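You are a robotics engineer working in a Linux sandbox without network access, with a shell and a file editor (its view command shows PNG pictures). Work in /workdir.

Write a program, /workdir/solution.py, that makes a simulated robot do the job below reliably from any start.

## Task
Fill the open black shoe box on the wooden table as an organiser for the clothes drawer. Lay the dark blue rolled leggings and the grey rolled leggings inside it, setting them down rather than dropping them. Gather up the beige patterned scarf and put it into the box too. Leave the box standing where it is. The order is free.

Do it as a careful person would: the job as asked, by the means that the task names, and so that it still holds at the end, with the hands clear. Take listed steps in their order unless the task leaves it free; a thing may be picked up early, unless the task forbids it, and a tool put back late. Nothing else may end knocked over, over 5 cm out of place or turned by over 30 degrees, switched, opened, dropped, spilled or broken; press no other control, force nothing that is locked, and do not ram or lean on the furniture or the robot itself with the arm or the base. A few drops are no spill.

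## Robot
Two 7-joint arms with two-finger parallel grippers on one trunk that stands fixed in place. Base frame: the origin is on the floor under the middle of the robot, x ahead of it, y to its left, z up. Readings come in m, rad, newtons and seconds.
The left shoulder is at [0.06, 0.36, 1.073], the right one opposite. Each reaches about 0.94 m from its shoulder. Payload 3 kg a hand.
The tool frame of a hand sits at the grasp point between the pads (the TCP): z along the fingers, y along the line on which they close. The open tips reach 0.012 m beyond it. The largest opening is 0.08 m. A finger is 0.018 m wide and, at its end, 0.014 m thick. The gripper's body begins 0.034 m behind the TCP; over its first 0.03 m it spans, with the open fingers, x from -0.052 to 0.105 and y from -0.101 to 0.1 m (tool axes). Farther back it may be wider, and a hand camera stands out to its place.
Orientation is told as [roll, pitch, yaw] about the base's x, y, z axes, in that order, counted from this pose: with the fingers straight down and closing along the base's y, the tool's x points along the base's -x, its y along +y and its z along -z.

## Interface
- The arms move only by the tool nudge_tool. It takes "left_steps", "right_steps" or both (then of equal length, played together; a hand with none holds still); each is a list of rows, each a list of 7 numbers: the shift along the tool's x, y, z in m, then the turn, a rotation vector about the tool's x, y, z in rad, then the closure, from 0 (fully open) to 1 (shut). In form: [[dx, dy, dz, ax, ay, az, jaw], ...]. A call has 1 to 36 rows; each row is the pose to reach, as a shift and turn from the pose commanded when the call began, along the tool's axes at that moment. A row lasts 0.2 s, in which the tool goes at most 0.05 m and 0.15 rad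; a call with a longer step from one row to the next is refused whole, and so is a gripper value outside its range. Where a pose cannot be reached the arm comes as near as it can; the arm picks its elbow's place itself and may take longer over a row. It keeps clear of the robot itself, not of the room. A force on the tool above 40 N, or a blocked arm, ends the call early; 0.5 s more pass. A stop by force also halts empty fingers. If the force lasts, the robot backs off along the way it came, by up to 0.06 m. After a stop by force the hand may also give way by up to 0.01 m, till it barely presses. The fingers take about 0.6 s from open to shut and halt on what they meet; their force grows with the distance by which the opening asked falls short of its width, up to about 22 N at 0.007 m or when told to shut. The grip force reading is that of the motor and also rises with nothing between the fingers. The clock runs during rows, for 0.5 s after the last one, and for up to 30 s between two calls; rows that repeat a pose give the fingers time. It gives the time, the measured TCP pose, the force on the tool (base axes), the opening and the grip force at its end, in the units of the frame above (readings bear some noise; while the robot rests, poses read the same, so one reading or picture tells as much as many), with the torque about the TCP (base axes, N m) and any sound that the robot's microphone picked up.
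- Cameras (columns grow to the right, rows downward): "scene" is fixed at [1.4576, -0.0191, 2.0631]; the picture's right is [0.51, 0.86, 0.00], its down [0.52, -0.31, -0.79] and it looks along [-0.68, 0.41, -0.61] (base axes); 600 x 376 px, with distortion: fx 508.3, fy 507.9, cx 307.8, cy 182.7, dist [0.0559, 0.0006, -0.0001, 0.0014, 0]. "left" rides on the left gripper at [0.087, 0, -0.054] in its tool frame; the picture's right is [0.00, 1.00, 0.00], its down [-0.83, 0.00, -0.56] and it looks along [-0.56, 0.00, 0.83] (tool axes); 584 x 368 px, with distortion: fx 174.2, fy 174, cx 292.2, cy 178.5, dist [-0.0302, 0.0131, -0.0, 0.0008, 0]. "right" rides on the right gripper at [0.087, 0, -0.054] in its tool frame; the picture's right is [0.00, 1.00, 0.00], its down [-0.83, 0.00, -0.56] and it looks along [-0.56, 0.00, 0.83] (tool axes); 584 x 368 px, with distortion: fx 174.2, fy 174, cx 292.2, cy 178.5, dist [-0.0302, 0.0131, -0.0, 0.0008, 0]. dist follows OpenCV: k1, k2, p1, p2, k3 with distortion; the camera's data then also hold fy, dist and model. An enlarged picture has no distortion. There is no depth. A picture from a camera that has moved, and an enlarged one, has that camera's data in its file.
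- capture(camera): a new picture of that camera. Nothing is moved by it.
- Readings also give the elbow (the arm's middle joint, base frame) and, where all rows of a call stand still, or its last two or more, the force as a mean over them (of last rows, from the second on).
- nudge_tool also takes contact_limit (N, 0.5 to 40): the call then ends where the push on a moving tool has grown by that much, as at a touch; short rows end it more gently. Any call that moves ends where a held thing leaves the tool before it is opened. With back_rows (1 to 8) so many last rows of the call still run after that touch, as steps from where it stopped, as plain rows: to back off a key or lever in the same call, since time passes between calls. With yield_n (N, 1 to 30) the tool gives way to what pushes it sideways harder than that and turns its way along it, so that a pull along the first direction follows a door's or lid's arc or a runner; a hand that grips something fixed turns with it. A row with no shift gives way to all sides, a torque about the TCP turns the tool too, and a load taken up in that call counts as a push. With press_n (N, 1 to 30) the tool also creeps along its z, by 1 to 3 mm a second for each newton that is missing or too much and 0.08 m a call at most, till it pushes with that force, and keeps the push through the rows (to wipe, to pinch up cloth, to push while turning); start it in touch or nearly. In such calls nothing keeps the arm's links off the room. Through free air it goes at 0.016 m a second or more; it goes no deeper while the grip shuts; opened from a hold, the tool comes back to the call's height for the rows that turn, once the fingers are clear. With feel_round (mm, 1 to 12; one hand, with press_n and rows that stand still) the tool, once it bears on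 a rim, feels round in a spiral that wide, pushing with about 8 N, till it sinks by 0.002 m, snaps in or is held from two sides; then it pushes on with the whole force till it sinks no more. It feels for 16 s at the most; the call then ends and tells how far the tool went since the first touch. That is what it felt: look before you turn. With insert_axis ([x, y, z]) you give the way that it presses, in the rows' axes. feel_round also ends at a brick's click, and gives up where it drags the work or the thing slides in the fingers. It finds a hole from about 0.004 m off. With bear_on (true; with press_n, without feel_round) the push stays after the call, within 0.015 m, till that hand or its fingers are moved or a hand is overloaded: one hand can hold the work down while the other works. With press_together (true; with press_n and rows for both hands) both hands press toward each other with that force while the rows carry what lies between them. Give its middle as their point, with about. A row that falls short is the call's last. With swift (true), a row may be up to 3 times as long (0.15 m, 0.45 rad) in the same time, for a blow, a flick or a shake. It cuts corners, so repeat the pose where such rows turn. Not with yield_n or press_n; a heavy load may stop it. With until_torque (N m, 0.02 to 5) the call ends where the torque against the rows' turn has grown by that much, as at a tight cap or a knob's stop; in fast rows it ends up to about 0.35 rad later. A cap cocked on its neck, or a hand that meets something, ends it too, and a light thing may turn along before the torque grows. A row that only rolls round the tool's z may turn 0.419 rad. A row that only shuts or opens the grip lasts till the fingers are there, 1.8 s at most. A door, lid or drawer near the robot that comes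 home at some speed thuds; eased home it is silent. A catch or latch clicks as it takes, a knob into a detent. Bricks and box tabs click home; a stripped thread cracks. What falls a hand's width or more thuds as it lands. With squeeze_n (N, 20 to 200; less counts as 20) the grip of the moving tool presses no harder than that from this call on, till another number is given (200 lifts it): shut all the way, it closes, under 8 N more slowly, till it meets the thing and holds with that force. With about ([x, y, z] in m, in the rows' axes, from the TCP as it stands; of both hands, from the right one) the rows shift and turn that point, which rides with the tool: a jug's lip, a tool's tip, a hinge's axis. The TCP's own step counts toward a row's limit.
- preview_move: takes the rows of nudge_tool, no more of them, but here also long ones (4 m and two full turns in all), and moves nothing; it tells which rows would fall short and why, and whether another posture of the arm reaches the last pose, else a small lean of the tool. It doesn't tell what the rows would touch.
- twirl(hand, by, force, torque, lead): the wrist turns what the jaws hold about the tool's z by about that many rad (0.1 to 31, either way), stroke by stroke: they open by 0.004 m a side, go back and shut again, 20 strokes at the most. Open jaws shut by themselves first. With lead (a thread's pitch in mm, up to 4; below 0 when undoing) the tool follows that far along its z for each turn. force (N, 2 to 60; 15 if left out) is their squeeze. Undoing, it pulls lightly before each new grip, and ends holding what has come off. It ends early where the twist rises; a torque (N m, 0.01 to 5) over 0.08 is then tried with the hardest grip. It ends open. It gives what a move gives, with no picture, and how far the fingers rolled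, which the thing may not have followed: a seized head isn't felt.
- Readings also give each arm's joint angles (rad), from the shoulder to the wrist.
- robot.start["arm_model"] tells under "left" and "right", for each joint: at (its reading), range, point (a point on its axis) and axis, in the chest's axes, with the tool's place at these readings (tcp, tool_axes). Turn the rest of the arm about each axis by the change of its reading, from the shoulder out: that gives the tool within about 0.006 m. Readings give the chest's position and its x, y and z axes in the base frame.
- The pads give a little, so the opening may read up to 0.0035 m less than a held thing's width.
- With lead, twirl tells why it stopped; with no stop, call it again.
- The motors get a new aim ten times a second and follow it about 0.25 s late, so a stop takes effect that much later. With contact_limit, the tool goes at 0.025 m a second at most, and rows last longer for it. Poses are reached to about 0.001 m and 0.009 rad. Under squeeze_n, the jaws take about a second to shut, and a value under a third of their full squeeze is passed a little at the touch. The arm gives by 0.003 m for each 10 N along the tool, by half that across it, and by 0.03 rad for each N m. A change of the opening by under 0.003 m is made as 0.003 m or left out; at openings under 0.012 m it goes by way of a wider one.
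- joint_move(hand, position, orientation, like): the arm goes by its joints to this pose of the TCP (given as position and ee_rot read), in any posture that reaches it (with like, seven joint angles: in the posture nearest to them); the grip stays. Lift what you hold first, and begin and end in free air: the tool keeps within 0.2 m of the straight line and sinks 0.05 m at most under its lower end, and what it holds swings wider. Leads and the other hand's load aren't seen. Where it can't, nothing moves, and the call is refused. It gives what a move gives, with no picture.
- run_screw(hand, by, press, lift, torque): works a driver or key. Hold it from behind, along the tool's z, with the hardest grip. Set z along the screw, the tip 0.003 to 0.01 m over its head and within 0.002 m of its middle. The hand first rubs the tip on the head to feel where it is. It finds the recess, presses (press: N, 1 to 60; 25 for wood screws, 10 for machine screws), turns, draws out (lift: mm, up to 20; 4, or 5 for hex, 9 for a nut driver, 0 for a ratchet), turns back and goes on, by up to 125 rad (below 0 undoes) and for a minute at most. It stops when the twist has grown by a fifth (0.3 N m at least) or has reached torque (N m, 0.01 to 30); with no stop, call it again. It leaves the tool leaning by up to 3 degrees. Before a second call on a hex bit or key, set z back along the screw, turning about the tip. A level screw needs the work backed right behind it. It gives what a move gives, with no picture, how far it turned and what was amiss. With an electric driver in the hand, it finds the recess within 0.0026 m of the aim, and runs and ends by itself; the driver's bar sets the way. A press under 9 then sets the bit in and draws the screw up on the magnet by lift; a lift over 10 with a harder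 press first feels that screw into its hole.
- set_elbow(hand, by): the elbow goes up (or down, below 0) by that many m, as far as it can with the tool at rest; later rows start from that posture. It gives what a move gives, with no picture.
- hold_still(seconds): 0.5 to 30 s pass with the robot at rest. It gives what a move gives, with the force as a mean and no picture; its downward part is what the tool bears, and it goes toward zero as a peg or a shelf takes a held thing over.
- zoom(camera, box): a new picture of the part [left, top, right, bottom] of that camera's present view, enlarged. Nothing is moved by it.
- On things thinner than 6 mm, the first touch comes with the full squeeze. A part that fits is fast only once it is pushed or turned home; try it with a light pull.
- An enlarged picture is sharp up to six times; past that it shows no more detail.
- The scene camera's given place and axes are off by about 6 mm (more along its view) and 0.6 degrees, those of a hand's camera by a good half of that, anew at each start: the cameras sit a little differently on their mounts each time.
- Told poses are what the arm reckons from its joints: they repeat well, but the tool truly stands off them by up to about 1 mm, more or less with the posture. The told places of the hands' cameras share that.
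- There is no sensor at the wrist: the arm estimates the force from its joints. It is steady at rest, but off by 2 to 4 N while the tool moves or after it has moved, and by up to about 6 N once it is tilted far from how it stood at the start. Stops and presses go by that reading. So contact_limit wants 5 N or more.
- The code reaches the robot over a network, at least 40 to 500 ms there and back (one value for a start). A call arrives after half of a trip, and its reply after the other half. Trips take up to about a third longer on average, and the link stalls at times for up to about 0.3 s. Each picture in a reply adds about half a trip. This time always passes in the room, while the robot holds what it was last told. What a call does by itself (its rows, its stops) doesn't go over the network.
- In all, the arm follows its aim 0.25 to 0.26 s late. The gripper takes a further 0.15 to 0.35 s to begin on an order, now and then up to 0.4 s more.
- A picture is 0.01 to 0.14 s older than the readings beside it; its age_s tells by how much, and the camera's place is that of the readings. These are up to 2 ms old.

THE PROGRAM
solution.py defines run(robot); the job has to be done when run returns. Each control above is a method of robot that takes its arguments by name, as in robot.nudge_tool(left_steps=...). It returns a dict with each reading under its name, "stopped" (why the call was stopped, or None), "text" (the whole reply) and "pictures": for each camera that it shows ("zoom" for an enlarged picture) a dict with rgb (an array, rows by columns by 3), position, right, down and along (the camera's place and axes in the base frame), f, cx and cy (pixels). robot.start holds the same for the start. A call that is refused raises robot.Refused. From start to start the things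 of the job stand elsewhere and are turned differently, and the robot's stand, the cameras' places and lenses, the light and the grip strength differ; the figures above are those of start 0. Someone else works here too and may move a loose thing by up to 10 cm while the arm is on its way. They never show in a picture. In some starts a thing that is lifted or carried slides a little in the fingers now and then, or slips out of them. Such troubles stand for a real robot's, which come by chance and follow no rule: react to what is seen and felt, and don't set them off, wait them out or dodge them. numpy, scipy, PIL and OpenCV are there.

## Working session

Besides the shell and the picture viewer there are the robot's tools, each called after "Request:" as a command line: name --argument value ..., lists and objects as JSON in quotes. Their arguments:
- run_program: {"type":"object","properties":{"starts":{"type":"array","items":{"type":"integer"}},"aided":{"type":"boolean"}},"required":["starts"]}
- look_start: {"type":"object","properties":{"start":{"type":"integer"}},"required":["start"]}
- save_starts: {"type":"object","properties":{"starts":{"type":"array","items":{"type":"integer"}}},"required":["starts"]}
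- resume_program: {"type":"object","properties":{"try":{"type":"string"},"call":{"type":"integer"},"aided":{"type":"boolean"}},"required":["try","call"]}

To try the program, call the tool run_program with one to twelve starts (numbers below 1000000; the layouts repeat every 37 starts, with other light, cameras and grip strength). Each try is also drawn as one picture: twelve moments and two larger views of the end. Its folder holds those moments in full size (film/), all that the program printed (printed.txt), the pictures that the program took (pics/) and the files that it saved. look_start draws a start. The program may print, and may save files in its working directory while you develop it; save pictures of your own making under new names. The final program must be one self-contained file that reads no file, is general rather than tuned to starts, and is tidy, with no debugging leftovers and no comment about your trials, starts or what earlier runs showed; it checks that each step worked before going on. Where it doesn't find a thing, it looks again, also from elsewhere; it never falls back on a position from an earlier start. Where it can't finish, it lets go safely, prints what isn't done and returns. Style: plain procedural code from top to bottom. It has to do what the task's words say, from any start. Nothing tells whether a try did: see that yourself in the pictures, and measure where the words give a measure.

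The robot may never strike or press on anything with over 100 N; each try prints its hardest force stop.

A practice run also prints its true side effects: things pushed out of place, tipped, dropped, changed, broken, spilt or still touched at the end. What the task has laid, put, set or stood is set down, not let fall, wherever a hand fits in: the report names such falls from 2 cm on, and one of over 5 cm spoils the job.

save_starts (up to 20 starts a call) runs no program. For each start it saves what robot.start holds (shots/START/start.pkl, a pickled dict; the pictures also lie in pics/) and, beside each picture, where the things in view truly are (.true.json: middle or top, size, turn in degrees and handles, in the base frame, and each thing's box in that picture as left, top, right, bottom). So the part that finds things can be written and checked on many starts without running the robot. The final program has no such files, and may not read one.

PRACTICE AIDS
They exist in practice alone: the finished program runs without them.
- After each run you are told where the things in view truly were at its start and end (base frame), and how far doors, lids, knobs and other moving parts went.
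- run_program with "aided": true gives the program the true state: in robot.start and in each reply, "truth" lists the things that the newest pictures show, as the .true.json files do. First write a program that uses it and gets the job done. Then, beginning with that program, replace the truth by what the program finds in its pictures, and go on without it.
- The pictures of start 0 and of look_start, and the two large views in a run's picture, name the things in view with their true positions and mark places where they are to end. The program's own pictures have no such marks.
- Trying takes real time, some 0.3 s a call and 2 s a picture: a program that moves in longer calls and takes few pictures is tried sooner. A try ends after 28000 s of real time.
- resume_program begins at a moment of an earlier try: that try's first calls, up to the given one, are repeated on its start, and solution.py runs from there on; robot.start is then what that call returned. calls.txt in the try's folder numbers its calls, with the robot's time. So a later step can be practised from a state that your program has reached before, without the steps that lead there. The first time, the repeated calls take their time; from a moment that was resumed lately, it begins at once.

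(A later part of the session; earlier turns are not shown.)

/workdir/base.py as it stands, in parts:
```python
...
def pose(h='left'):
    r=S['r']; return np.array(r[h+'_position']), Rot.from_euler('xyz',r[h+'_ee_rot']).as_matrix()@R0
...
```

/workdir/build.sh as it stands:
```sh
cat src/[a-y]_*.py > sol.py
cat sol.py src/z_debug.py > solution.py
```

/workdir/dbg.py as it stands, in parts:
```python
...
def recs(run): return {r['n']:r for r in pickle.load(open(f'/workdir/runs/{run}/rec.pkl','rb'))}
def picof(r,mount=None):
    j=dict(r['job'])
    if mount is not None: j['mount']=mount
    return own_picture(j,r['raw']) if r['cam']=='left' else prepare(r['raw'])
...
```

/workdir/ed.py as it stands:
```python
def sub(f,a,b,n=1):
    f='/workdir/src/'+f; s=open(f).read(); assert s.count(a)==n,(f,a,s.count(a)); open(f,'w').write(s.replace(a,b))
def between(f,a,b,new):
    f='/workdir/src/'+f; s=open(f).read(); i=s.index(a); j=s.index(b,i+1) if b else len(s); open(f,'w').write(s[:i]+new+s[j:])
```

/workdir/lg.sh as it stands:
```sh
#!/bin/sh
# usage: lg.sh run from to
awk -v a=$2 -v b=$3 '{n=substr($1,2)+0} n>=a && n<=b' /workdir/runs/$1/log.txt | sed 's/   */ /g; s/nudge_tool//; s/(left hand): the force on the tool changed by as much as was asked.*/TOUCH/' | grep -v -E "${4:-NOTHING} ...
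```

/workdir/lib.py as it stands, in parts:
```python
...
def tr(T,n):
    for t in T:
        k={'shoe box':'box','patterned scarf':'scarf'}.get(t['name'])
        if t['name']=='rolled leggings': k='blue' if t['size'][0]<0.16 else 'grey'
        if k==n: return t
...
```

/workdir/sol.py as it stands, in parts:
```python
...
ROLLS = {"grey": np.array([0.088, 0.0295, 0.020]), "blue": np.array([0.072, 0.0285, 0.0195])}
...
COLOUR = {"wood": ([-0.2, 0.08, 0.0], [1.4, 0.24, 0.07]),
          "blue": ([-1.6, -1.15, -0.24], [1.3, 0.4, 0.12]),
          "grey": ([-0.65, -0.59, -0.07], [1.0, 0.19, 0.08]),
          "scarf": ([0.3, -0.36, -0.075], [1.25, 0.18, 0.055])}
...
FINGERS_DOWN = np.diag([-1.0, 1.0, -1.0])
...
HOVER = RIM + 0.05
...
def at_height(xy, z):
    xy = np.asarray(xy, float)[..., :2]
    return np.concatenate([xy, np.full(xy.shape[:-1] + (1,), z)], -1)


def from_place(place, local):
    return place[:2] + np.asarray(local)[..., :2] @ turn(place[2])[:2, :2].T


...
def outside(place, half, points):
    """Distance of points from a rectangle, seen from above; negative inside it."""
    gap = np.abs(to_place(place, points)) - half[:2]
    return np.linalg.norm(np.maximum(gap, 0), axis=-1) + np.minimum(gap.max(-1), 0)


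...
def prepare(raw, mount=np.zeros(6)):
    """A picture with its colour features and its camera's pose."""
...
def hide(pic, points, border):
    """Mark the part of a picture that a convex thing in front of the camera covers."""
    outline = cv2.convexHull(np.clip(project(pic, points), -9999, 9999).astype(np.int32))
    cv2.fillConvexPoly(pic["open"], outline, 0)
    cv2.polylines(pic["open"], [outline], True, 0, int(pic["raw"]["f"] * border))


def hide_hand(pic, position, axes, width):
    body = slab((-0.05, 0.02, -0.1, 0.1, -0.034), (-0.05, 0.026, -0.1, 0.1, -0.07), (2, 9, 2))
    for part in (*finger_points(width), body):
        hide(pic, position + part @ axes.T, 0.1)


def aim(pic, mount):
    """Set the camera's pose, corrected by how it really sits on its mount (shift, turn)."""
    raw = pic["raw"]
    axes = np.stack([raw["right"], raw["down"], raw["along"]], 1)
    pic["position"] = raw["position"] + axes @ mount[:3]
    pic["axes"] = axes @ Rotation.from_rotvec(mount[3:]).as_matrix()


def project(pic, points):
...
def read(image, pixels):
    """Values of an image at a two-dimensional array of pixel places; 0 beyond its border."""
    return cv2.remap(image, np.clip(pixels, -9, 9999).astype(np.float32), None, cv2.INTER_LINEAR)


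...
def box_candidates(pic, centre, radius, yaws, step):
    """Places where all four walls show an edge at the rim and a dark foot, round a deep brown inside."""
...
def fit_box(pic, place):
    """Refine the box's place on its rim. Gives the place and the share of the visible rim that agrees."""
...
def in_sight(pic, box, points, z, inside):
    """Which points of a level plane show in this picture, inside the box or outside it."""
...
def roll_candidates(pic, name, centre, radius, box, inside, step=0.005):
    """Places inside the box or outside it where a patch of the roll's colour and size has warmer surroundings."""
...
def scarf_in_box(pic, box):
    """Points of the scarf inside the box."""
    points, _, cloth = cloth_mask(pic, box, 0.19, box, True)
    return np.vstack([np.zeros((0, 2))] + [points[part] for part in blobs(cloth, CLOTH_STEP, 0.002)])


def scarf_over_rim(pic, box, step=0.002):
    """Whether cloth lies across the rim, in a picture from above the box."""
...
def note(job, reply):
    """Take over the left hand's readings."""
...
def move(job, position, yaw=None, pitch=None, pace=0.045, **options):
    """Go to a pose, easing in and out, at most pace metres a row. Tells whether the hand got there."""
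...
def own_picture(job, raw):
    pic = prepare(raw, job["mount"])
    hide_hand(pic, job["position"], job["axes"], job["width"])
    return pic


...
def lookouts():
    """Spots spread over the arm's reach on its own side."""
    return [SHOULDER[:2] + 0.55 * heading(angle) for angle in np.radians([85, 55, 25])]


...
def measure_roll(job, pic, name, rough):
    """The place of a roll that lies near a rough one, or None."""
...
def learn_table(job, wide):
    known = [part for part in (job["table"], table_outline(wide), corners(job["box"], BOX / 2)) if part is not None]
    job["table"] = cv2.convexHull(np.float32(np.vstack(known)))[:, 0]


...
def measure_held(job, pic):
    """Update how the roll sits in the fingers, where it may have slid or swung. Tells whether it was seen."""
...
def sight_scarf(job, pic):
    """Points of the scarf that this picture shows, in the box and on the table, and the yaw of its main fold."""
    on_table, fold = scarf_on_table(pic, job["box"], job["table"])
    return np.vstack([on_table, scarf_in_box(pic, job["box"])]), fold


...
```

View /workdir/pics/a.png

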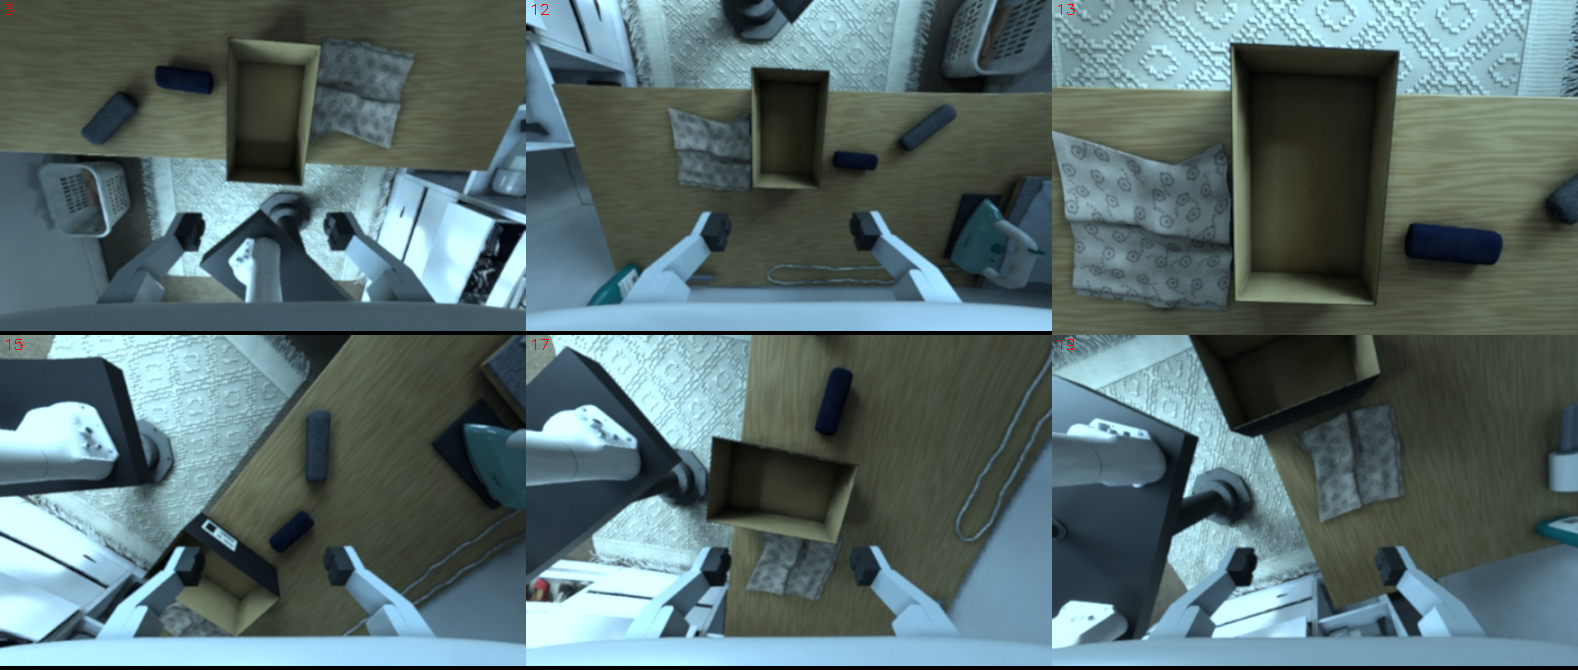

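Request:
save_starts --starts '[227,1000,1001,1002,1003,1004,1005,1006,1007,1008,1009,1010,1011,1012,1013,1014,1015,1016,1017,1018]'

```text
shots/227: start.pkl, pics/000_scene.true.json, pics/000_right.true.json, pics/000_left.true.json
shots/1000: start.pkl, pics/000_scene.true.json, pics/000_right.true.json, pics/000_left.true.json
shots/1001: start.pkl, pics/000_scene.true.json, pics/000_right.true.json, pics/000_left.true.json
shots/1002: start.pkl, pics/000_scene.true.json, pics/000_right.true.json, pics/000_left.true.json
shots/1003: start.pkl, pics/000_scene.true.json, pics/000_right.true.json, pics/000_left.true.json
shots/1004: start.pkl, pics/000_scene.true.json, pics/000_right.true.json, pics/000_left.true.json
shots/1005: start.pkl, pics/000_scene.true.json, pics/000_right.true.json, pics/000_left.true.json
shots/1006: start.pkl, pics/000_scene.true.json, pics/000_right.true.json, pics/000_left.true.json
shots/1007: start.pkl, pics/000_scene.true.json, pics/000_right.true.json, pics/000_left.true.json
shots/1008: start.pkl, pics/000_scene.true.json, pics/000_right.true.json, pics/000_left.true.json
shots/1009: start.pkl, pics/000_scene.true.json, pics/000_right.true.json, pics/000_left.true.json
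shots/1010: start.pkl, pics/000_scene.true.json, pics/000_right.true.json, pics/000_left.true.json
shots/1011: start.pkl, pics/000_scene.true.json, pics/000_right.true.json, pics/000_left.true.json
shots/1012: start.pkl, pics/000_scene.true.json, pics/000_right.true.json, pics/000_left.true.json
shots/1013: start.pkl, pics/000_scene.true.json, pics/000_right.true.json, pics/000_left.true.json
shots/1014: start.pkl, pics/000_scene.true.json, pics/000_right.true.json, pics/000_left.true.json
shots/1015: start.pkl, pics/000_scene.true.json, pics/000_right.true.json, pics/000_left.true.json
shots/1016: start.pkl, pics/000_scene.true.json, pics/000_right.true.json, pics/000_left.true.json
shots/1017: start.pkl, pics/000_scene.true.json, pics/000_right.true.json, pics/000_left.true.json
shots/1018: start.pkl, pics/000_scene.true.json, pics/000_right.true.json, pics/000_left.true.json
```

```bash
cd /workdir; ls shots | wc -l; ./lg.sh 012_start231 72 104 'candidates|fit_box' | cut -c1-200; python3 -c "
import json;print(json.load(open('shots/0/pics/000_left.true.json'))['things'][:3])" | cut -c1-900
```

```text
60
#72 t125.1  [0.4792, 0.8514, 0.9656] [0.002, 0.344, -1.054] w 0.0678 g 0.1 F [-1.0, -0.3, -0.3] q7 -1.375 
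#72 t125.1 set_down_roll -> True 
#73 t127.9  [0.4048, 0.7822, 1.2497] [-0.005, 0.351, -2.262] w 0.0798 g 0.1 F [-0.1, -0.7, 0.2] q7 -3.304 
#75 t127.9 survey -> ({pic} {pic}) [0.445 0.833 0.505] 
#76 t127.9 fit_roll grey -> ([0.407 0.812 0.825 2.100 -0.000] 0.911 0.143) 
#77 t127.9 fit_roll blue -> ([0.479 0.850 0.824 2.057 -0.000] 1.000 1.000) 
#77 t127.9 take_stock -> None {grey:[0.407 0.812 2.100] blue:[0.479 0.850 2.057]} 
#78 t131.2  [0.4044, 0.7835, 1.2495] [0.005, 0.353, -2.248] w 0.0798 g 0.1 F [-0.3, -0.4, 0.5] q7 -3.295 
#80 t131.2 survey -> ({pic} {pic}) [0.445 0.833 0.504] 
#80 t131.2 scarf_in_box -> <(0, 2)> 
#80 t131.2 scarf_in_box -> <(0, 2)> 
#80 t131.2 sight_scarf -> (<(6825, 2)> 2.224) 
#80 t131.2 >> pick_scarf
#80 t131.2 plan_pinch -> ([0.595 0.623 0.812] -0.918 0.000) 
#81 t134.9  [0.5946, 0.6242, 1.0482] [-0.009, 0.349, -0.916] w 0.0798 g 0.0 F [-1.6, -0.4, -0.1] q7 -1.473 
#82 t134.9 scarf_in_box -> <(0, 2)> 
#82 t134.9 sight_scarf -> (<(6980, 2)> 2.335) 
#82 t134.9 box_stands -> True 
#82 t134.9 plan_pinch -> ([0.595 0.628 0.812] -0.918 0.000) 
#83 t137.0  [0.595, 0.6273, 0.9673] [0.005, 0.002, -0.92] w 0.0798 g 0.1 F [-0.8, -0.7, 1.2] q7 -1.728 
#84 t138.2  [0.5945, 0.6288, 0.9359] [-0.004, -0.002, -0.92] w 0.0798 g 0.1 F [-0.4, -0.3, 1.1] q7 -1.794 
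#85 t143.0  {'contact_limit': 7} [0.5947, 0.6285, 0.8296] [-0.004, -0.002, -0.92] w 0.0798 g 0.1 F [-0.4, -0.8, 0.7] q7 -1.962 
#86 t145.7  {'contact_limit': 7} [0.595, 0.6289, 0.8168] [0.004, 0.002, -0.92] w 0.0798 g 0.0 F [-0.4, -0.3, 3.2] q7 -2.0 stopped in row 11 TOUCH
#87 t149.0  [0.5947, 0.6283, 0.8183] [0.009, 0.003, -0.915] w 0.0084 g 43.0 F [-0.8, -1.9, 8.4] q7 -1.995 
#88 t152.4  [0.596, 0.6286, 1.168] [-0.002, 0.009, -0.913] w 0.0084 g 43.5 F [-0.7, -1.0, -0.3] q7 -1.738 
#88 t152.4 pick_scarf -> True 
#88 t152.4 >> put_in_scarf
#89 t156.6  [0.4531, 0.8237, 1.1681] [-0.003, -0.002, 0.436] w 0.0082 g 43.1 F [0.5, -0.9, 0.9] q7 -0.838 
#90 t159.5  [0.447, 0.8304, 0.9993] [0.0, 0.002, 0.487] w 0.0082 g 43.1 F [-0.8, -1.0, 1.3] q7 -1.042 
#90 t159.5 >> put_back
#91 t161.7  [0.4473, 0.8296, 1.1522] [0.0, 0.0, 0.487] w 0.0082 g 42.6 F [0.1, -0.3, 0.0] q7 -0.841 
#92 t165.9  [0.5939, 0.6282, 1.1696] [0.004, 0.0, -0.918] w 0.0082 g 42.9 F [-0.9, 0.8, 1.5] q7 -1.716 
#93 t168.2  [0.595, 0.6285, 0.9659] [0.004, 0.0, -0.918] w 0.0082 g 42.9 F [-1.3, -0.5, 1.3] q7 -1.85 
#94 t174.3  {'contact_limit': 7} [0.5939, 0.6285, 0.8307] [-0.009, 0.004, -0.918] w 0.0082 g 43.0 F [-0.7, 0.7, 2.6] q7 -1.96 
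#95 t176.4  {'contact_limit': 7} [0.5941, 0.6288, 0.8254] [0.004, -0.002, -0.914] w 0.0082 g 43.3 F [-0.7, 0.5, 6.3] q7 -1.97 stopped in row 8 TOUCH
#96 t178.5  {'contact_limit': 14} [0.5946, 0.6291, 0.8241] [0.005, 0.0, -0.914] w 0.0082 g 43.0 F [-1.1, 0.8, 7.1] q7 -1.979 stopped in row 7 TOUCH
#97 t181.5  [0.5944, 0.629, 0.8258] [0.004, 0.0, -0.913] w 0.0796 g 0.1 F [-1.6, 0.6, 1.6] q7 -1.976 
#98 t183.3  [0.5945, 0.6279, 0.9618] [-0.004, 0.002, -0.922] w 0.0796 g 0.0 F [0.1, -0.1, 0.4] q7 -1.869 
#98 t183.3 put_back -> None 
#98 t183.3 put_in_scarf -> None 
#99 t186.5  [0.4048, 0.7845, 1.2493] [0.0, 0.351, -2.253] w 0.0796 g 0.0 F [0.1, 0.8, 1.4] q7 -3.398 
#101 t186.5 survey -> ({pic} {pic}) [0.445 0.834 0.505] 
#101 t186.5 scarf_in_box -> <(0, 2)> 
#101 t186.5 scarf_in_box -> <(0, 2)> 
#101 t186.5 sight_scarf -> (<(3834, 2)> 2.337) 
#101 t186.5 >> pick_scarf
#101 t186.5 plan_pinch -> ([0.584 0.611 0.812] -0.804 0.000) 
#102 t190.3  [0.5833, 0.6103, 1.0497] [-0.004, 0.351, -0.806] w 0.0796 g 0.0 F [-0.5, 0.3, -0.6] q7 -1.644 
#103 t190.3 scarf_in_box -> <(0, 2)> 
#103 t190.3 sight_scarf -> (<(3984, 2)> 2.366) 
#103 t190.3 box_stands -> True 
#103 t190.3 plan_pinch -> ([0.583 0.616 0.812] -0.804 0.000) 
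#104 t192.2  [0.5835, 0.6166, 0.9668] [0.005, -0.002, -0.805] w 0.0796 g 0.1 F [-1.0, 0.9, 2.1] q7 -1.81 
[{'name': 'rolled leggings', 'centre': [0.201, 0.699, 0.82], 'size': [0.144, 0.057, 0.039], 'yaw': -93.0, 'tilt': 0, 'foot_top_z': [0.8, 0.839], 'box': [231, 153, 291, 178]}, {'name': 'shoe box', 'centre': [0.329, 0.865, 0.858], 'size': [0.311, 0.191, 0.116], 'yaw': 135.0, 'tilt': 0, 'foot_top_z': [0.8, 0.916], 'box': [259, 144, 406, 267]}, {'name': 'rolled leggings', 'centre': [-0.021, 1.108, 0.82], 'size': [0.176, 0.059, 0.04], 'yaw': 148.0, 'tilt': 0, 'foot_top_z': [0.8, 0.84], 'box': [423, -22, 565, 109]}]
```

```bash
cd /workdir; grep -E '^ *(89|90|91)\b' runs/012_start231/calls.txt | cut -c1-600; head -3 runs/012_start231/calls.txt | cut -c1-300; python3 - <<'EOF'
import glob,re
# how often does a move end short without a stop?
for f in sorted(glob.glob('/workdir/runs/01[012]*/log.txt')):
    L=open(f).read().split('\n')
    for i,l in enumerate(L):
        if '>> put_in_scarf' in l:
            z=[re.search(r'\[(\S+), (\S+), (\S+)\]',m)[3] for m in L[i+1:i+8] if 'nudge_tool' in m][:3]
            print(f.split('/')[-2][-3:],z,end='; ')
EOF
```

```text
89 156.6 s nudge_tool
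90 159.5 s nudge_tool
91 161.7 s nudge_tool
1 0.1 s capture
2 5.2 s nudge_tool
3 5.3 s capture
167 ['1.1691', '1.169', '1.1691']; 167 ['1.3103', '1.3098', '1.17']; 167 ['1.3105', '1.3096', '1.17']; 168 ['1.1687', '0.9661', '0.8889']; 169 ['1.1693', '0.9656', '0.8883']; 172 ['1.1679', '0.9657', '0.889']; 174 ['1.1693', '1.1696', '1.1697']; 174 ['1.3096', '1.3096', '1.1701']; 174 ['1.3092', '1.3096', '1.1699']; 177 ['1.1693', '1.1691', '1.1691']; 177 ['1.3108', '1.3096', '1.1699']; 179 ['1.1691', '0.9659', '0.888']; 182 ['1.1687', '1.1684', '1.1684']; 182 ['1.3095', '1.3101', '1.1699']; 188 ['1.1694', '0.9666', '0.8877']; 191 ['1.1692', '0.966', '0.8885']; 205 ['1.1689', '0.9667', '0.887']; 206 ['1.1698', '0.9669', '0.8878']; 209 ['1.1708', '0.9661', '0.8877']; 211 ['1.1703', '0.9662', '0.8882']; 214 ['1.1694', '0.9658', '0.8891']; 216 ['1.1703', '0.9663', '0.8879']; 217 ['1.1697', '0.9658', '0.888']; 218 ['1.1697', '0.9659', '0.8882']; 219 ['1.1704', '0.966', '0.8879']; 221 ['1.1703', '0.9665', '0.8879']; 222 ['1.1699', '0.9663', '0.8877']; 223 ['1.1705', '0.965', '0.8884']; 224 ['1.1704', '0.9666', '0.8879']; 226 ['1.1687', '0.9666', '0.8881']; 229 ['1.1681', '0.9663', '0.8871']; 230 ['1.1709', '0.9657', '0.8877']; 231 ['1.1681', '0.9993', '1.1522']; 231 ['1.3094', '1.3108', '1.1701']; 232 ['1.1688', '0.9654', '0.8891']; 233 ['1.1701', '0.966', '0.8885']; 234 ['1.1678', '0.9665', '0.8884']; 235 ['1.1676', '0.9669', '0.8875']; 
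```

Request:
save_starts --starts '[1019,1020,1021,1022,1023,1024,1025,1026,1027,1028,1029,1030,1031,1032,1033,1034,1035,1036,1037,1038]'

```text
shots/1019: start.pkl, pics/000_scene.true.json, pics/000_right.true.json, pics/000_left.true.json
shots/1020: start.pkl, pics/000_scene.true.json, pics/000_right.true.json, pics/000_left.true.json
shots/1021: start.pkl, pics/000_scene.true.json, pics/000_right.true.json, pics/000_left.true.json
shots/1022: start.pkl, pics/000_scene.true.json, pics/000_right.true.json, pics/000_left.true.json
shots/1023: start.pkl, pics/000_scene.true.json, pics/000_right.true.json, pics/000_left.true.json
shots/1024: start.pkl, pics/000_scene.true.json, pics/000_right.true.json, pics/000_left.true.json
shots/1025: start.pkl, pics/000_scene.true.json, pics/000_right.true.json, pics/000_left.true.json
shots/1026: start.pkl, pics/000_scene.true.json, pics/000_right.true.json, pics/000_left.true.json
shots/1027: start.pkl, pics/000_scene.true.json, pics/000_right.true.json, pics/000_left.true.json
shots/1028: start.pkl, pics/000_scene.true.json, pics/000_right.true.json, pics/000_left.true.json
shots/1029: start.pkl, pics/000_scene.true.json, pics/000_right.true.json, pics/000_left.true.json
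shots/1030: start.pkl, pics/000_scene.true.json, pics/000_right.true.json, pics/000_left.true.json
shots/1031: start.pkl, pics/000_scene.true.json, pics/000_right.true.json, pics/000_left.true.json
shots/1032: start.pkl, pics/000_scene.true.json, pics/000_right.true.json, pics/000_left.true.json
shots/1033: start.pkl, pics/000_scene.true.json, pics/000_right.true.json, pics/000_left.true.json
shots/1034: start.pkl, pics/000_scene.true.json, pics/000_right.true.json, pics/000_left.true.json
shots/1035: start.pkl, pics/000_scene.true.json, pics/000_right.true.json, pics/000_left.true.json
shots/1036: start.pkl, pics/000_scene.true.json, pics/000_right.true.json, pics/000_left.true.json
shots/1037: start.pkl, pics/000_scene.true.json, pics/000_right.true.json, pics/000_left.true.json
shots/1038: start.pkl, pics/000_scene.true.json, pics/000_right.true.json, pics/000_left.true.json
```

Request:
save_starts --starts '[1039,1040,1041,1042,1043,1044,1045,1046,1047,1048,1049,1050,1051,1052,1053,1054,1055,1056,1057,1058]'

```text
shots/1039: start.pkl, pics/000_scene.true.json, pics/000_right.true.json, pics/000_left.true.json
shots/1040: start.pkl, pics/000_scene.true.json, pics/000_right.true.json, pics/000_left.true.json
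shots/1041: start.pkl, pics/000_scene.true.json, pics/000_right.true.json, pics/000_left.true.json
shots/1042: start.pkl, pics/000_scene.true.json, pics/000_right.true.json, pics/000_left.true.json
shots/1043: start.pkl, pics/000_scene.true.json, pics/000_right.true.json, pics/000_left.true.json
shots/1044: start.pkl, pics/000_scene.true.json, pics/000_right.true.json, pics/000_left.true.json
shots/1045: start.pkl, pics/000_scene.true.json, pics/000_right.true.json, pics/000_left.true.json
shots/1046: start.pkl, pics/000_scene.true.json, pics/000_right.true.json, pics/000_left.true.json
shots/1047: start.pkl, pics/000_scene.true.json, pics/000_right.true.json, pics/000_left.true.json
shots/1048: start.pkl, pics/000_scene.true.json, pics/000_right.true.json, pics/000_left.true.json
shots/1049: start.pkl, pics/000_scene.true.json, pics/000_right.true.json, pics/000_left.true.json
shots/1050: start.pkl, pics/000_scene.true.json, pics/000_right.true.json, pics/000_left.true.json
shots/1051: start.pkl, pics/000_scene.true.json, pics/000_right.true.json, pics/000_left.true.json
shots/1052: start.pkl, pics/000_scene.true.json, pics/000_right.true.json, pics/000_left.true.json
shots/1053: start.pkl, pics/000_scene.true.json, pics/000_right.true.json, pics/000_left.true.json
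shots/1054: start.pkl, pics/000_scene.true.json, pics/000_right.true.json, pics/000_left.true.json
shots/1055: start.pkl, pics/000_scene.true.json, pics/000_right.true.json, pics/000_left.true.json
shots/1056: start.pkl, pics/000_scene.true.json, pics/000_right.true.json, pics/000_left.true.json
shots/1057: start.pkl, pics/000_scene.true.json, pics/000_right.true.json, pics/000_left.true.json
shots/1058: start.pkl, pics/000_scene.true.json, pics/000_right.true.json, pics/000_left.true.json
```

Request:
save_starts --starts '[1059,1060,1061,1062,1063,1064,1065,1066,1067,1068,1069,1070,1071,1072,1073,1074,1075,1076,1077,1078]'

```text
shots/1059: start.pkl, pics/000_scene.true.json, pics/000_right.true.json, pics/000_left.true.json
shots/1060: start.pkl, pics/000_scene.true.json, pics/000_right.true.json, pics/000_left.true.json
shots/1061: start.pkl, pics/000_scene.true.json, pics/000_right.true.json, pics/000_left.true.json
shots/1062: start.pkl, pics/000_scene.true.json, pics/000_right.true.json, pics/000_left.true.json
shots/1063: start.pkl, pics/000_scene.true.json, pics/000_right.true.json, pics/000_left.true.json
shots/1064: start.pkl, pics/000_scene.true.json, pics/000_right.true.json, pics/000_left.true.json
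shots/1065: start.pkl, pics/000_scene.true.json, pics/000_right.true.json, pics/000_left.true.json
shots/1066: start.pkl, pics/000_scene.true.json, pics/000_right.true.json, pics/000_left.true.json
shots/1067: start.pkl, pics/000_scene.true.json, pics/000_right.true.json, pics/000_left.true.json
shots/1068: start.pkl, pics/000_scene.true.json, pics/000_right.true.json, pics/000_left.true.json
shots/1069: start.pkl, pics/000_scene.true.json, pics/000_right.true.json, pics/000_left.true.json
shots/1070: start.pkl, pics/000_scene.true.json, pics/000_right.true.json, pics/000_left.true.json
shots/1071: start.pkl, pics/000_scene.true.json, pics/000_right.true.json, pics/000_left.true.json
shots/1072: start.pkl, pics/000_scene.true.json, pics/000_right.true.json, pics/000_left.true.json
shots/1073: start.pkl, pics/000_scene.true.json, pics/000_right.true.json, pics/000_left.true.json
shots/1074: start.pkl, pics/000_scene.true.json, pics/000_right.true.json, pics/000_left.true.json
shots/1075: start.pkl, pics/000_scene.true.json, pics/000_right.true.json, pics/000_left.true.json
shots/1076: start.pkl, pics/000_scene.true.json, pics/000_right.true.json, pics/000_left.true.json
shots/1077: start.pkl, pics/000_scene.true.json, pics/000_right.true.json, pics/000_left.true.json
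shots/1078: start.pkl, pics/000_scene.true.json, pics/000_right.true.json, pics/000_left.true.json
```

Request:
save_starts --starts '[1079,1080,1081,1082,1083,1084,1085,1086,1087,1088,1089,1090,1091,1092,1093,1094,1095,1096,1097,1098]'

```text
shots/1079: start.pkl, pics/000_scene.true.json, pics/000_right.true.json, pics/000_left.true.json
shots/1080: start.pkl, pics/000_scene.true.json, pics/000_right.true.json, pics/000_left.true.json
shots/1081: start.pkl, pics/000_scene.true.json, pics/000_right.true.json, pics/000_left.true.json
shots/1082: start.pkl, pics/000_scene.true.json, pics/000_right.true.json, pics/000_left.true.json
shots/1083: start.pkl, pics/000_scene.true.json, pics/000_right.true.json, pics/000_left.true.json
shots/1084: start.pkl, pics/000_scene.true.json, pics/000_right.true.json, pics/000_left.true.json
shots/1085: start.pkl, pics/000_scene.true.json, pics/000_right.true.json, pics/000_left.true.json
shots/1086: start.pkl, pics/000_scene.true.json, pics/000_right.true.json, pics/000_left.true.json
shots/1087: start.pkl, pics/000_scene.true.json, pics/000_right.true.json, pics/000_left.true.json
shots/1088: start.pkl, pics/000_scene.true.json, pics/000_right.true.json, pics/000_left.true.json
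shots/1089: start.pkl, pics/000_scene.true.json, pics/000_right.true.json, pics/000_left.true.json
shots/1090: start.pkl, pics/000_scene.true.json, pics/000_right.true.json, pics/000_left.true.json
shots/1091: start.pkl, pics/000_scene.true.json, pics/000_right.true.json, pics/000_left.true.json
shots/1092: start.pkl, pics/000_scene.true.json, pics/000_right.true.json, pics/000_left.true.json
shots/1093: start.pkl, pics/000_scene.true.json, pics/000_right.true.json, pics/000_left.true.json
shots/1094: start.pkl, pics/000_scene.true.json, pics/000_right.true.json, pics/000_left.true.json
shots/1095: start.pkl, pics/000_scene.true.json, pics/000_right.true.json, pics/000_left.true.json
shots/1096: start.pkl, pics/000_scene.true.json, pics/000_right.true.json, pics/000_left.true.json
shots/1097: start.pkl, pics/000_scene.true.json, pics/000_right.true.json, pics/000_left.true.json
shots/1098: start.pkl, pics/000_scene.true.json, pics/000_right.true.json, pics/000_left.true.json
```

```bash
cd /workdir; cat > t24.py <<'EOF'
from lib import *; from sol import *
import os
def allshots():
    for s in sorted(int(x) for x in os.listdir('shots')):
        d=pickle.load(open(f'shots/{s}/start.pkl','rb'))
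        yield s,d,json.load(open(f'shots/{s}/pics/000_scene.true.json'))['things']
def feat(rgb):
    red, green, blue = np.moveaxis(np.log(cv2.GaussianBlur(rgb.astype(np.float32), (0, 0), 0.7) + 4), 2, 0)
    return np.dstack([(red + green + blue) / 3, red - blue, green - (red + blue) / 2])
def plc(t): return np.array([*t['centre'][:2],np.radians(t.get('yaw',0))])
def true_colours(d,T,cam):
    raw=d['pictures'][cam]; pic=prepare(raw); pic['colour']=feat(raw['rgb'])
    if cam=='left': hide_hand(pic,np.array(d['left_position']),Rotation.from_euler('xyz',d['left_ee_rot']).as_matrix()@FINGERS_DOWN,0.08)
    box=plc(tr(T,'box')); o={}
    def samp(p,z):
        ok=in_sight(pic,box,p,z,False); u=project(pic,at_height(p,z))[None]
        ok&=read(pic['open'],u)[0]>0.99
        return np.median(read(pic['colour'],u)[0][ok],0) if ok.sum()>0.4*len(p) else np.full(3,np.nan)
    g=np.random.default_rng(0).uniform(-1,1,(200,2))
    w=[]
    for k in ROLLS:
        if tr(T,k) is None: o[k]=np.full(3,np.nan); continue
        p=plc(tr(T,k)); o[k]=samp(from_place(p,g*[0.05,0.012]),0.836)
        r=from_place(p,g*[0.13,0.08]); w.append(r[outside(p,ROLLS[k],r)>0.025])
    o['wood']=samp(np.vstack(w),0.8) if w else np.full(3,np.nan)
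    o['scarf']=samp(np.array(tr(T,'scarf')['centre'][:2])+g*0.06,0.81)
    return o
if __name__=='__main__':
    np.set_printoptions(precision=2,suppress=True,linewidth=150)
    D={c:{} for c in ('left','scene')}
    for s,d,T in allshots():
        for c in D: D[c][s]=true_colours(d,T,c)
    pickle.dump(D,open('cols.pkl','wb'))
    for c in D:
        S=np.array(list(D[c])); W=np.array([v['wood'] for v in D[c].values()])
        print(c,len(S),'wood pct 0,2,10,50,90,98,100'); print(np.nanpercentile(W,[0,2,10,50,90,98,100],axis=0).T)
        for k in range(3):
            o=np.argsort(np.nan_to_num(W[:,k],nan=np.nanmedian(W[:,k]))); print('  extremes',k,S[o[:5]],S[o[-5:]])
        for k in ('blue','grey','scarf'):
            X=np.array([v[k] for v in D[c].values()])-W
            print(' ',k,np.isfinite(X[:,0]).sum(),COLOUR[k]); print(np.nanpercentile(X,[0,2,10,50,90,98,100],axis=0).T)
EOF
python3 t24.py
```

```text
left 140 wood pct 0,2,10,50,90,98,100
[[3.82 3.96 4.11 4.37 4.57 4.66 4.7 ]
 [0.14 0.41 0.48 0.58 0.68 0.74 0.75]
 [0.02 0.03 0.04 0.06 0.09 0.09 0.15]]
  extremes 0 [1047 1038 1067   35   10] [1012 1008    4 1033 1002]
  extremes 1 [ 227 1026    5 1082   36] [1068 1097 1065 1092    9]
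  extremes 2 [  12   36 1008 1033 1043] [1082 1054 1017   21  227]
  blue 78 ([-1.6, -1.15, -0.24], [1.3, 0.4, 0.12])
[[-1.84 -1.75 -1.62 -1.44 -1.3  -1.19 -1.14]
 [-1.27 -1.24 -1.18 -1.13 -1.08 -1.04 -1.03]
 [-0.28 -0.27 -0.26 -0.24 -0.22 -0.21 -0.2 ]]
  grey 72 ([-0.65, -0.59, -0.07], [1.0, 0.19, 0.08])
[[-0.64 -0.63 -0.6  -0.48 -0.32 -0.2  -0.1 ]
 [-0.73 -0.67 -0.66 -0.63 -0.61 -0.58 -0.51]
 [-0.08 -0.08 -0.08 -0.07 -0.07 -0.07 -0.07]]
  scarf 61 ([0.3, -0.36, -0.075], [1.25, 0.18, 0.055])
[[ 0.01  0.08  0.19  0.37  0.6   0.69  0.89]
 [-0.43 -0.43 -0.41 -0.37 -0.33 -0.31 -0.3 ]
 [-0.09 -0.09 -0.08 -0.07 -0.07 -0.07 -0.07]]
scene 140 wood pct 0,2,10,50,90,98,100
[[ 3.64  3.82  4.01  4.31  4.54  4.65  4.75]
 [ 0.34  0.38  0.46  0.55  0.67  0.75  0.82]
 [-0.01  0.02  0.03  0.06  0.07  0.09  0.09]]
  extremes 0 [1078 1047 1038 1084 1092] [1018 1063 1035   36 1033]
  extremes 1 [1035 1055   33 1070 1027] [1087 1065 1068 1092 1091]
  extremes 2 [  33   39 1078   17 1027] [1072   15 1028   37   18]
  blue 140 ([-1.6, -1.15, -0.24], [1.3, 0.4, 0.12])
[[-1.94 -1.86 -1.66 -1.44 -1.21 -0.61  0.35]
 [-1.29 -1.24 -1.18 -1.1  -0.75 -0.11  0.13]
 [-0.29 -0.27 -0.26 -0.23 -0.19 -0.04  0.03]]
  grey 140 ([-0.65, -0.59, -0.07], [1.0, 0.19, 0.08])
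[[-1.42 -0.84 -0.63 -0.45 -0.25 -0.03  0.25]
 [-0.71 -0.67 -0.65 -0.61 -0.52 -0.16  0.19]
 [-0.09 -0.08 -0.08 -0.07 -0.05 -0.04  0.03]]
  scarf 140 ([0.3, -0.36, -0.075], [1.25, 0.18, 0.055])
[[-0.15 -0.07  0.14  0.39  0.68  0.86  0.9 ]
 [-0.45 -0.43 -0.41 -0.35 -0.28 -0.23 -0.2 ]
 [-0.09 -0.08 -0.08 -0.07 -0.06 -0.05 -0.04]]
```

```bash
cd /workdir; cat > t25.py <<'EOF'
from t24 import *
np.set_printoptions(precision=2,suppress=True,linewidth=150)
def old(colour):
    wood = colour[(colour[..., 0] > 3.2) & (np.abs(colour[..., 1] - 0.6) < 0.27) & (colour[..., 2] > 0.01)]
    return (np.median(wood, axis=0) if len(wood) > 2000 else np.full(3,np.nan)),len(wood)/colour[...,0].size
def new(colour,q=92):
    lit=colour[colour[...,0]>min(3.2,np.median(colour[...,0]))][::3]
    wood=np.median(lit[lit[:,1]>=np.percentile(lit[:,1],q)],axis=0)
    for _ in range(2):
        wood=np.median(lit[(np.abs(lit[:,1]-wood[1])<0.25)&(lit[:,2]>wood[2]-0.05)],axis=0)
    return wood
if __name__=='__main__':
    rows=[]
    for f in sorted(glob.glob('runs/0[01]*_*/rec.pkl')):
        if f.split('/')[1][:3] not in('008','009','010','011','012'): continue
        for r in pickle.load(open(f,'rb')):
            c=feat(r['raw']['rgb']); o,sh=old(c); rows.append((f.split('/')[1],r['n'],r['kind'],r['cam'],o,new(c),sh))
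    for s,d,T in allshots():
        for cam in('left','scene'):
            c=feat(d['pictures'][cam]['rgb']); o,sh=old(c); rows.append((f'shot{s}',0,'start',cam,o,new(c),sh))
    d=np.array([r[5]-r[4] for r in rows]); print(len(rows)); print(np.nanpercentile(d,[0,0.2,1,10,50,90,99,99.8,100],axis=0).T)
    print('share',np.percentile([r[6] for r in rows if '227' not in r[0]],[0,0.2,1,10,50]))
    for k in np.argsort(-np.nan_to_num(np.abs(d)@[0.15,1,2]))[:22]:
        if '227' not in rows[k][0]: print(*rows[k])
    print(np.array([r[5] for r in rows if '227' in r[0] and r[3]=='left'])[:12].T)
EOF
python3 t25.py
```

```text
2484
[[-0.94 -0.5  -0.21 -0.01  0.    0.01  0.08  0.82  0.87]
 [-0.25 -0.24 -0.03 -0.   -0.    0.    0.07  0.15  0.34]
 [-0.03 -0.03 -0.   -0.   -0.    0.    0.01  0.02  0.03]]
share [0.01 0.12 0.16 0.3  0.52]
012_start223 93 zoom left [4.38 0.72 0.04] [3.55 1.06 0.07] 0.4770170496391221
008_start114 109 zoom left [4.44 0.66 0.08] [3.57 0.95 0.11] 0.4408279938135219
010_start169 79 capture left [4.4  0.4  0.05] [3.46 0.56 0.06] 0.34971057921381776
009_start142 87 zoom left [4.31 0.62 0.06] [3.87 0.79 0.07] 0.6014600824863751
012_start229 73 zoom left [4.6  0.6  0.03] [3.9  0.72 0.05] 0.534725290911769
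011_start216 10 zoom left [4.08 0.45 0.07] [3.78 0.62 0.09] 0.7596939902783915
009_start142 88 zoom left [4.17 0.68 0.06] [3.7  0.82 0.08] 0.4378820518485786
008_start114 7 zoom left [4.43 0.58 0.07] [3.96 0.71 0.08] 0.7704098541758727
009_start142 61 zoom left [4.3  0.65 0.06] [4.   0.8  0.08] 0.7035461776403005
008_start114 110 zoom left [4.2  0.68 0.08] [3.6  0.77 0.09] 0.39770676830166446
011_start216 13 zoom left [4.17 0.44 0.07] [3.91 0.58 0.08] 0.77055715127412
011_start216 4 zoom left [4.19 0.45 0.07] [3.8  0.57 0.08] 0.7539494034467521
[[4.35 4.47 4.22 4.29 4.22 4.4  4.28 4.47 4.25 4.27 4.19 4.2 ]
 [0.11 0.12 0.1  0.14 0.1  0.12 0.1  0.12 0.1  0.1  0.1  0.1 ]
 [0.14 0.14 0.14 0.15 0.14 0.14 0.14 0.14 0.14 0.14 0.14 0.14]]
```

```bash
cd /workdir; cat > t26.py <<'EOF'
from t25 import *
import os
if not os.path.exists('/tmp/feat.pkl'):
    rows=[]
    for f in sorted(glob.glob('runs/0[01]*_*/rec.pkl')):
        if f.split('/')[1][:3] not in('008','009','010','011','012'): continue
        for r in pickle.load(open(f,'rb')):
            c=feat(r['raw']['rgb']); rows.append((f.split('/')[1],r['n'],r['kind'],r['cam'],old(c)[0],c[::5,::5].reshape(-1,3).copy()))
    for s,d,T in allshots():
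        for cam in('left','scene'):
            c=feat(d['pictures'][cam]['rgb']); rows.append((f'shot{s}',0,'start',cam,old(c)[0],c[::5,::5].reshape(-1,3).copy()))
    pickle.dump(rows,open('/tmp/feat.pkl','wb'))
rows=[r for r in pickle.load(open('/tmp/feat.pkl','rb')) if r[0][-3:]!='227']
def new(c,q,w,it,g):
    lit=c[c[:,0]>min(3.2,np.median(c[:,0]))]
    wood=np.array([0,np.percentile(lit[:,1],q),-9])
    for _ in range(it):
        wood=np.median(lit[(np.abs(lit[:,1]-wood[1])<w)&(lit[:,2]>wood[2]-g)],axis=0)
    return wood
for P in [(92,0.27,3,0.05),(90,0.27,3,0.06),(92,0.27,4,0.06),(94,0.27,4,0.06),(88,0.27,4,0.06),(92,0.25,4,9),(92,0.3,4,0.05)]:
    d=np.array([new(r[5],*P)-r[4] for r in rows]); e=np.nan_to_num(np.abs(d)@[0.15,1,2])
    print(P,(e>0.05).sum(),(e>0.1).sum(),(e>0.2).sum(),[(rows[k][0],rows[k][1],rows[k][3],round(float(d[k,1]),2)) for k in np.argsort(-e)[:4]])
EOF
python3 t26.py
```

```text
(92, 0.27, 3, 0.05) 42 15 2 [('shot31', 0, 'scene', -0.13), ('shot1040', 0, 'scene', -0.16), ('009_start142', 88, 'left', 0.1), ('012_start233', 64, 'left', 0.12)]
(90, 0.27, 3, 0.06) 46 17 4 [('009_start144', 1, 'scene', -0.18), ('shot1070', 0, 'scene', -0.17), ('shot31', 0, 'scene', -0.14), ('shot1040', 0, 'scene', -0.16)]
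(92, 0.27, 4, 0.06) 47 16 3 [('009_start144', 1, 'scene', -0.19), ('shot31', 0, 'scene', -0.15), ('shot1040', 0, 'scene', -0.17), ('shot1014', 0, 'scene', -0.12)]
(94, 0.27, 4, 0.06) 46 16 3 [('009_start144', 1, 'scene', -0.18), ('shot31', 0, 'scene', -0.15), ('shot1040', 0, 'scene', -0.17), ('shot1014', 0, 'scene', -0.12)]
(88, 0.27, 4, 0.06) 49 17 6 [('009_start148', 1, 'scene', -0.52), ('009_start144', 1, 'scene', -0.19), ('shot1070', 0, 'scene', -0.2), ('shot1014', 0, 'scene', -0.22)]
(92, 0.25, 4, 9) 49 20 5 [('012_start223', 93, 'left', 0.25), ('shot1070', 0, 'scene', -0.2), ('009_start144', 1, 'scene', -0.19), ('shot31', 0, 'scene', -0.15)]
(92, 0.3, 4, 0.05) 41 15 3 [('009_start144', 1, 'scene', -0.19), ('shot1040', 0, 'scene', -0.18), ('shot31', 0, 'scene', -0.18), ('009_start142', 88, 'left', 0.09)]
```

```bash
cd /workdir; cp sol.py /tmp/sol_old.py; python3 - <<'EOF'
from ed import *
between('c_pics.py','def prepare','def hide(','''def wood_colour(colour):
    """The colour of the table's wood: the warmest large part of a picture, whatever the camera's cast."""
    lit = colour[colour[..., 0] >= min(3.2, np.median(colour[..., 0]))][::7]
    wood = np.array([0.0, np.percentile(lit[:, 1], 92), -np.inf])
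    for _ in range(3):
        wood = np.median(lit[(np.abs(lit[:, 1] - wood[1]) < 0.27) & (lit[:, 2] > wood[2] - 0.05)], axis=0)
    return wood


def prepare(raw, mount=np.zeros(6)):
    """A picture with its colour features and its camera's pose."""
    red, green, blue = np.moveaxis(np.log(cv2.GaussianBlur(raw["rgb"].astype(np.float32), (0, 0), 0.7) + 4), 2, 0)
    colour = np.dstack([(red + green + blue) / 3, red - blue, green - (red + blue) / 2])
    pic = {"raw": raw, "colour": colour - wood_colour(colour), "open": np.ones(red.shape, np.float32)}
    aim(pic, mount)
    return pic


''')
EOF
sh build.sh; cat > t27.py <<'EOF'
import sys; sys.path.insert(0,'/tmp')
from t24 import *
import sol, sol_old as O
np.set_printoptions(precision=2,suppress=True,linewidth=170)
if sys.argv[1]=='hint':
    bad=[]
    for s,d,T in allshots():
        pic=prepare(d['pictures']['scene']); f=box_candidates(pic,lookouts()[1],0.45,np.radians(np.arange(0,180,3)),0.004)
        e=np.linalg.norm(f[0][1][:2]-tr(T,'box')['centre'][:2])
        if e>0.05: bad.append((s,round(float(e),2)))
    print('hint off',bad)
else:
    for f in sorted(glob.glob('runs/0[01]*_*/rec.pkl')):
        if f.split('/')[1][:3] not in('008','009','010','011','012') or '227' in f: continue
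        for r in pickle.load(open(f,'rb')):
            if r['cam']!='left' or r['job']['box'] is None: continue
            a,b=own_picture(r['job'],r['raw']),O.own_picture(r['job'],r['raw']); d=(b['colour']-a['colour'])[0,0]
            if np.abs(d)@[0.15,1,2]>0.05:
                o=[]
                for p in (b,a):
                    j=dict(r['job'])
                    if j['held'] is not None: o.append((bool(measure_held(j,p)),np.round(j['held']*1000)))
                    else: o.append((len(scarf_in_box(p,j['box'])),bool(scarf_over_rim(p,j['box'])),round(float(fit_box(p,j['box'])[1]),2),[measure_roll(j,p,k,v) is not None for k,v in j['rolls'].items()]))
                print(f.split('/')[1][-3:],r['n'],r['kind'],d,*o)
EOF
(python3 t27.py hint > /tmp/h.txt 2>&1 &) ; timeout 560 python3 t27.py left; cat /tmp/h.txt
```

```text
114 65 zoom [-0.06  0.03  0.  ] (0, False, 0.0, []) (0, False, 0.0, [])
114 109 zoom [-0.32  0.05  0.01] (0, False, 0.0, []) (0, False, 0.0, [])
116 34 zoom [-0.21  0.06  0.01] (0, False, 0.0, []) (0, False, 0.0, [])
116 47 zoom [-0.13  0.03  0.  ] (0, False, 0.0, []) (0, False, 0.0, [])
116 67 zoom [-0.28  0.03  0.  ] (0, False, 0.0, []) (0, False, 0.0, [])
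116 68 zoom [-0.33  0.05  0.01] (0, False, 0.0, [True]) (0, False, 0.0, [True])
122 15 zoom [ 0.32 -0.05 -0.01] (0, False, 0.0, [True]) (0, False, 0.0, [True])
122 22 capture [ 0.34 -0.04 -0.01] (True, array([   1.,   -1.,   -4.,   -1., -299.])) (True, array([   1.,   -1.,   -4.,   -1., -299.]))
122 25 capture [ 0.07 -0.06 -0.  ] (True, array([   1.,   -0.,   -5.,   -1., -308.])) (True, array([   1.,   -0.,   -5.,   -1., -308.]))
122 34 zoom [ 0.19 -0.02 -0.  ] (0, False, 0.0, []) (0, False, 0.0, [])
122 35 zoom [ 0.1  -0.04 -0.  ] (0, False, 0.0, [True]) (0, False, 0.0, [True])
122 58 capture [ 0.26 -0.06 -0.01] (True, array([   1.,   -1.,   -4.,  -10., -364.])) (True, array([   1.,   -1.,   -4.,  -10., -365.]))
122 64 zoom [ 0.15 -0.04 -0.  ] (0, False, 0.0, []) (0, False, 0.0, [])
122 65 zoom [ 0.18 -0.06 -0.01] (0, False, 0.0, [True]) (0, False, 0.0, [True])
142 39 zoom [-0.12  0.09  0.01] (0, False, 1.0, []) (0, False, 1.0, [])
142 61 zoom [-0.13  0.1   0.01] (0, False, 1.0, []) (0, False, 1.0, [])
142 87 zoom [-0.16  0.04  0.01] (0, False, 1.0, []) (0, False, 1.0, [])
142 88 zoom [-0.35  0.11  0.01] (0, False, 1.0, [True]) (0, False, 1.0, [True])
148 47 capture [ 0.09 -0.03 -0.  ] (0, False, 0.0, [False, True]) (0, False, 0.0, [False, True])
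169 79 capture [ 0.23 -0.02 -0.  ] (True, array([   7.,   -1.,   -1., -144.,   15.])) (True, array([   7.,   -2.,    1., -147.,   50.]))
174 14 zoom [ 0.09 -0.04 -0.  ] (0, False, 0.0, []) (0, False, 0.0, [])
209 42 capture [-0.04  0.03  0.01] (True, array([   1.,   -1.,   -5.,   -5., -302.])) (True, array([   1.,   -1.,   -5.,   -5., -302.]))
209 71 capture [-0.18  0.04  0.  ] (True, array([   2.,   -0.,   -7.,   -5., -360.])) (True, array([   2.,   -0.,   -7.,   -5., -360.]))
216 14 zoom [ 0.11 -0.06 -0.01] (0, False, 0.0, []) (0, False, 0.0, [])
216 15 zoom [ 0.11 -0.04 -0.01] (0, False, 0.0, [True]) (0, False, 0.0, [True])
216 40 zoom [ 0.17 -0.07 -0.01] (0, False, 0.0, [False]) (0, False, 0.0, [False])
223 59 zoom [-0.13  0.04  0.  ] (0, False, 1.0, []) (0, False, 1.0, [])
223 93 zoom [-0.3   0.04  0.  ] (0, False, 1.0, [True]) (0, False, 1.0, [True])
233 64 capture [-0.28  0.11  0.01] (True, array([   3.,   -1.,   -5.,    2., -385.])) (True, array([   3.,   -1.,   -5.,   -1., -388.]))
235 15 zoom [ 0.1  -0.03 -0.01] (0, False, 0.0, [False]) (0, False, 0.0, [False])
235 38 zoom [ 0.08 -0.03 -0.01] (0, False, 0.0, [False]) (0, False, 0.0, [False])
```

```bash
cd /workdir; cat /tmp/h.txt; python3 - <<'EOF'
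from dbg import *
np.set_printoptions(precision=3,suppress=True)
R=recs('012_start227')
for n in (12,15,17,19):
    j=dict(R[n]['job']); p=picof(R[n]); j['table']=None; learn_table(j,p)
    print(n,[[ (round(s,2),q) for s,q in roll_candidates(p,k,p['position'],0.75,j['box'],False)] for k in ROLLS],len(sight_scarf(j,p)[0]))
r=R[89] if 89 in R else None
R=recs('012_start231'); print(R[82]['job']['box'])
EOF
cp sol.py solution.py; cat >> solution.py <<'EOF'

def run(robot):
    job = {"robot": robot, "jaw": 1.0, "yaw": 0.436}
    note(job, robot.start)
    class R:
        def nudge_tool(s, **k):
            o = robot.nudge_tool(**k); print(len(k["left_steps"]), o["stopped"], o["text"][:900]); return o
    job["robot"] = R()
    print(robot.start["text"][:700])
    print(move(job, np.array([0.445, 0.833, HOVER]), 0.504, 0.0, 0.02))
EOF
```

```text
12 [[(0.99, array([0.097, 1.044, 0.   ])), (0.82, array([0.726, 0.228, 2.269])), (0.59, array([0.088, 1.041, 2.618]))], [(0.87, array([0.336, 0.965, 2.269])), (0.59, array([0.332, 0.97 , 2.793])), (0.56, array([0.334, 0.965, 1.745]))]] 6790
15 [[(0.97, array([0.096, 1.048, 0.   ])), (0.72, array([-0.08 ,  0.36 ,  2.269])), (0.66, array([-0.049,  0.563,  0.   ]))], [(0.87, array([0.332, 0.974, 2.269])), (0.62, array([0.328, 0.976, 2.793])), (0.59, array([0.328, 0.973, 1.745]))]] 0
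17 [[(0.68, array([-0.001,  0.538,  0.   ])), (0.65, array([-0.066,  0.423,  1.571])), (0.65, array([-0.061,  0.473,  1.571]))], [(0.88, array([0.335, 0.969, 2.269])), (0.58, array([0.331, 0.972, 2.793])), (0.56, array([0.337, 0.968, 1.745]))]] 5650
19 [[(0.6, array([0.376, 0.36 , 0.524])), (0.56, array([0.229, 0.433, 1.571])), (0.56, array([0.77 , 0.206, 2.094]))], []] 6825
[0.445 0.833 0.504]
```

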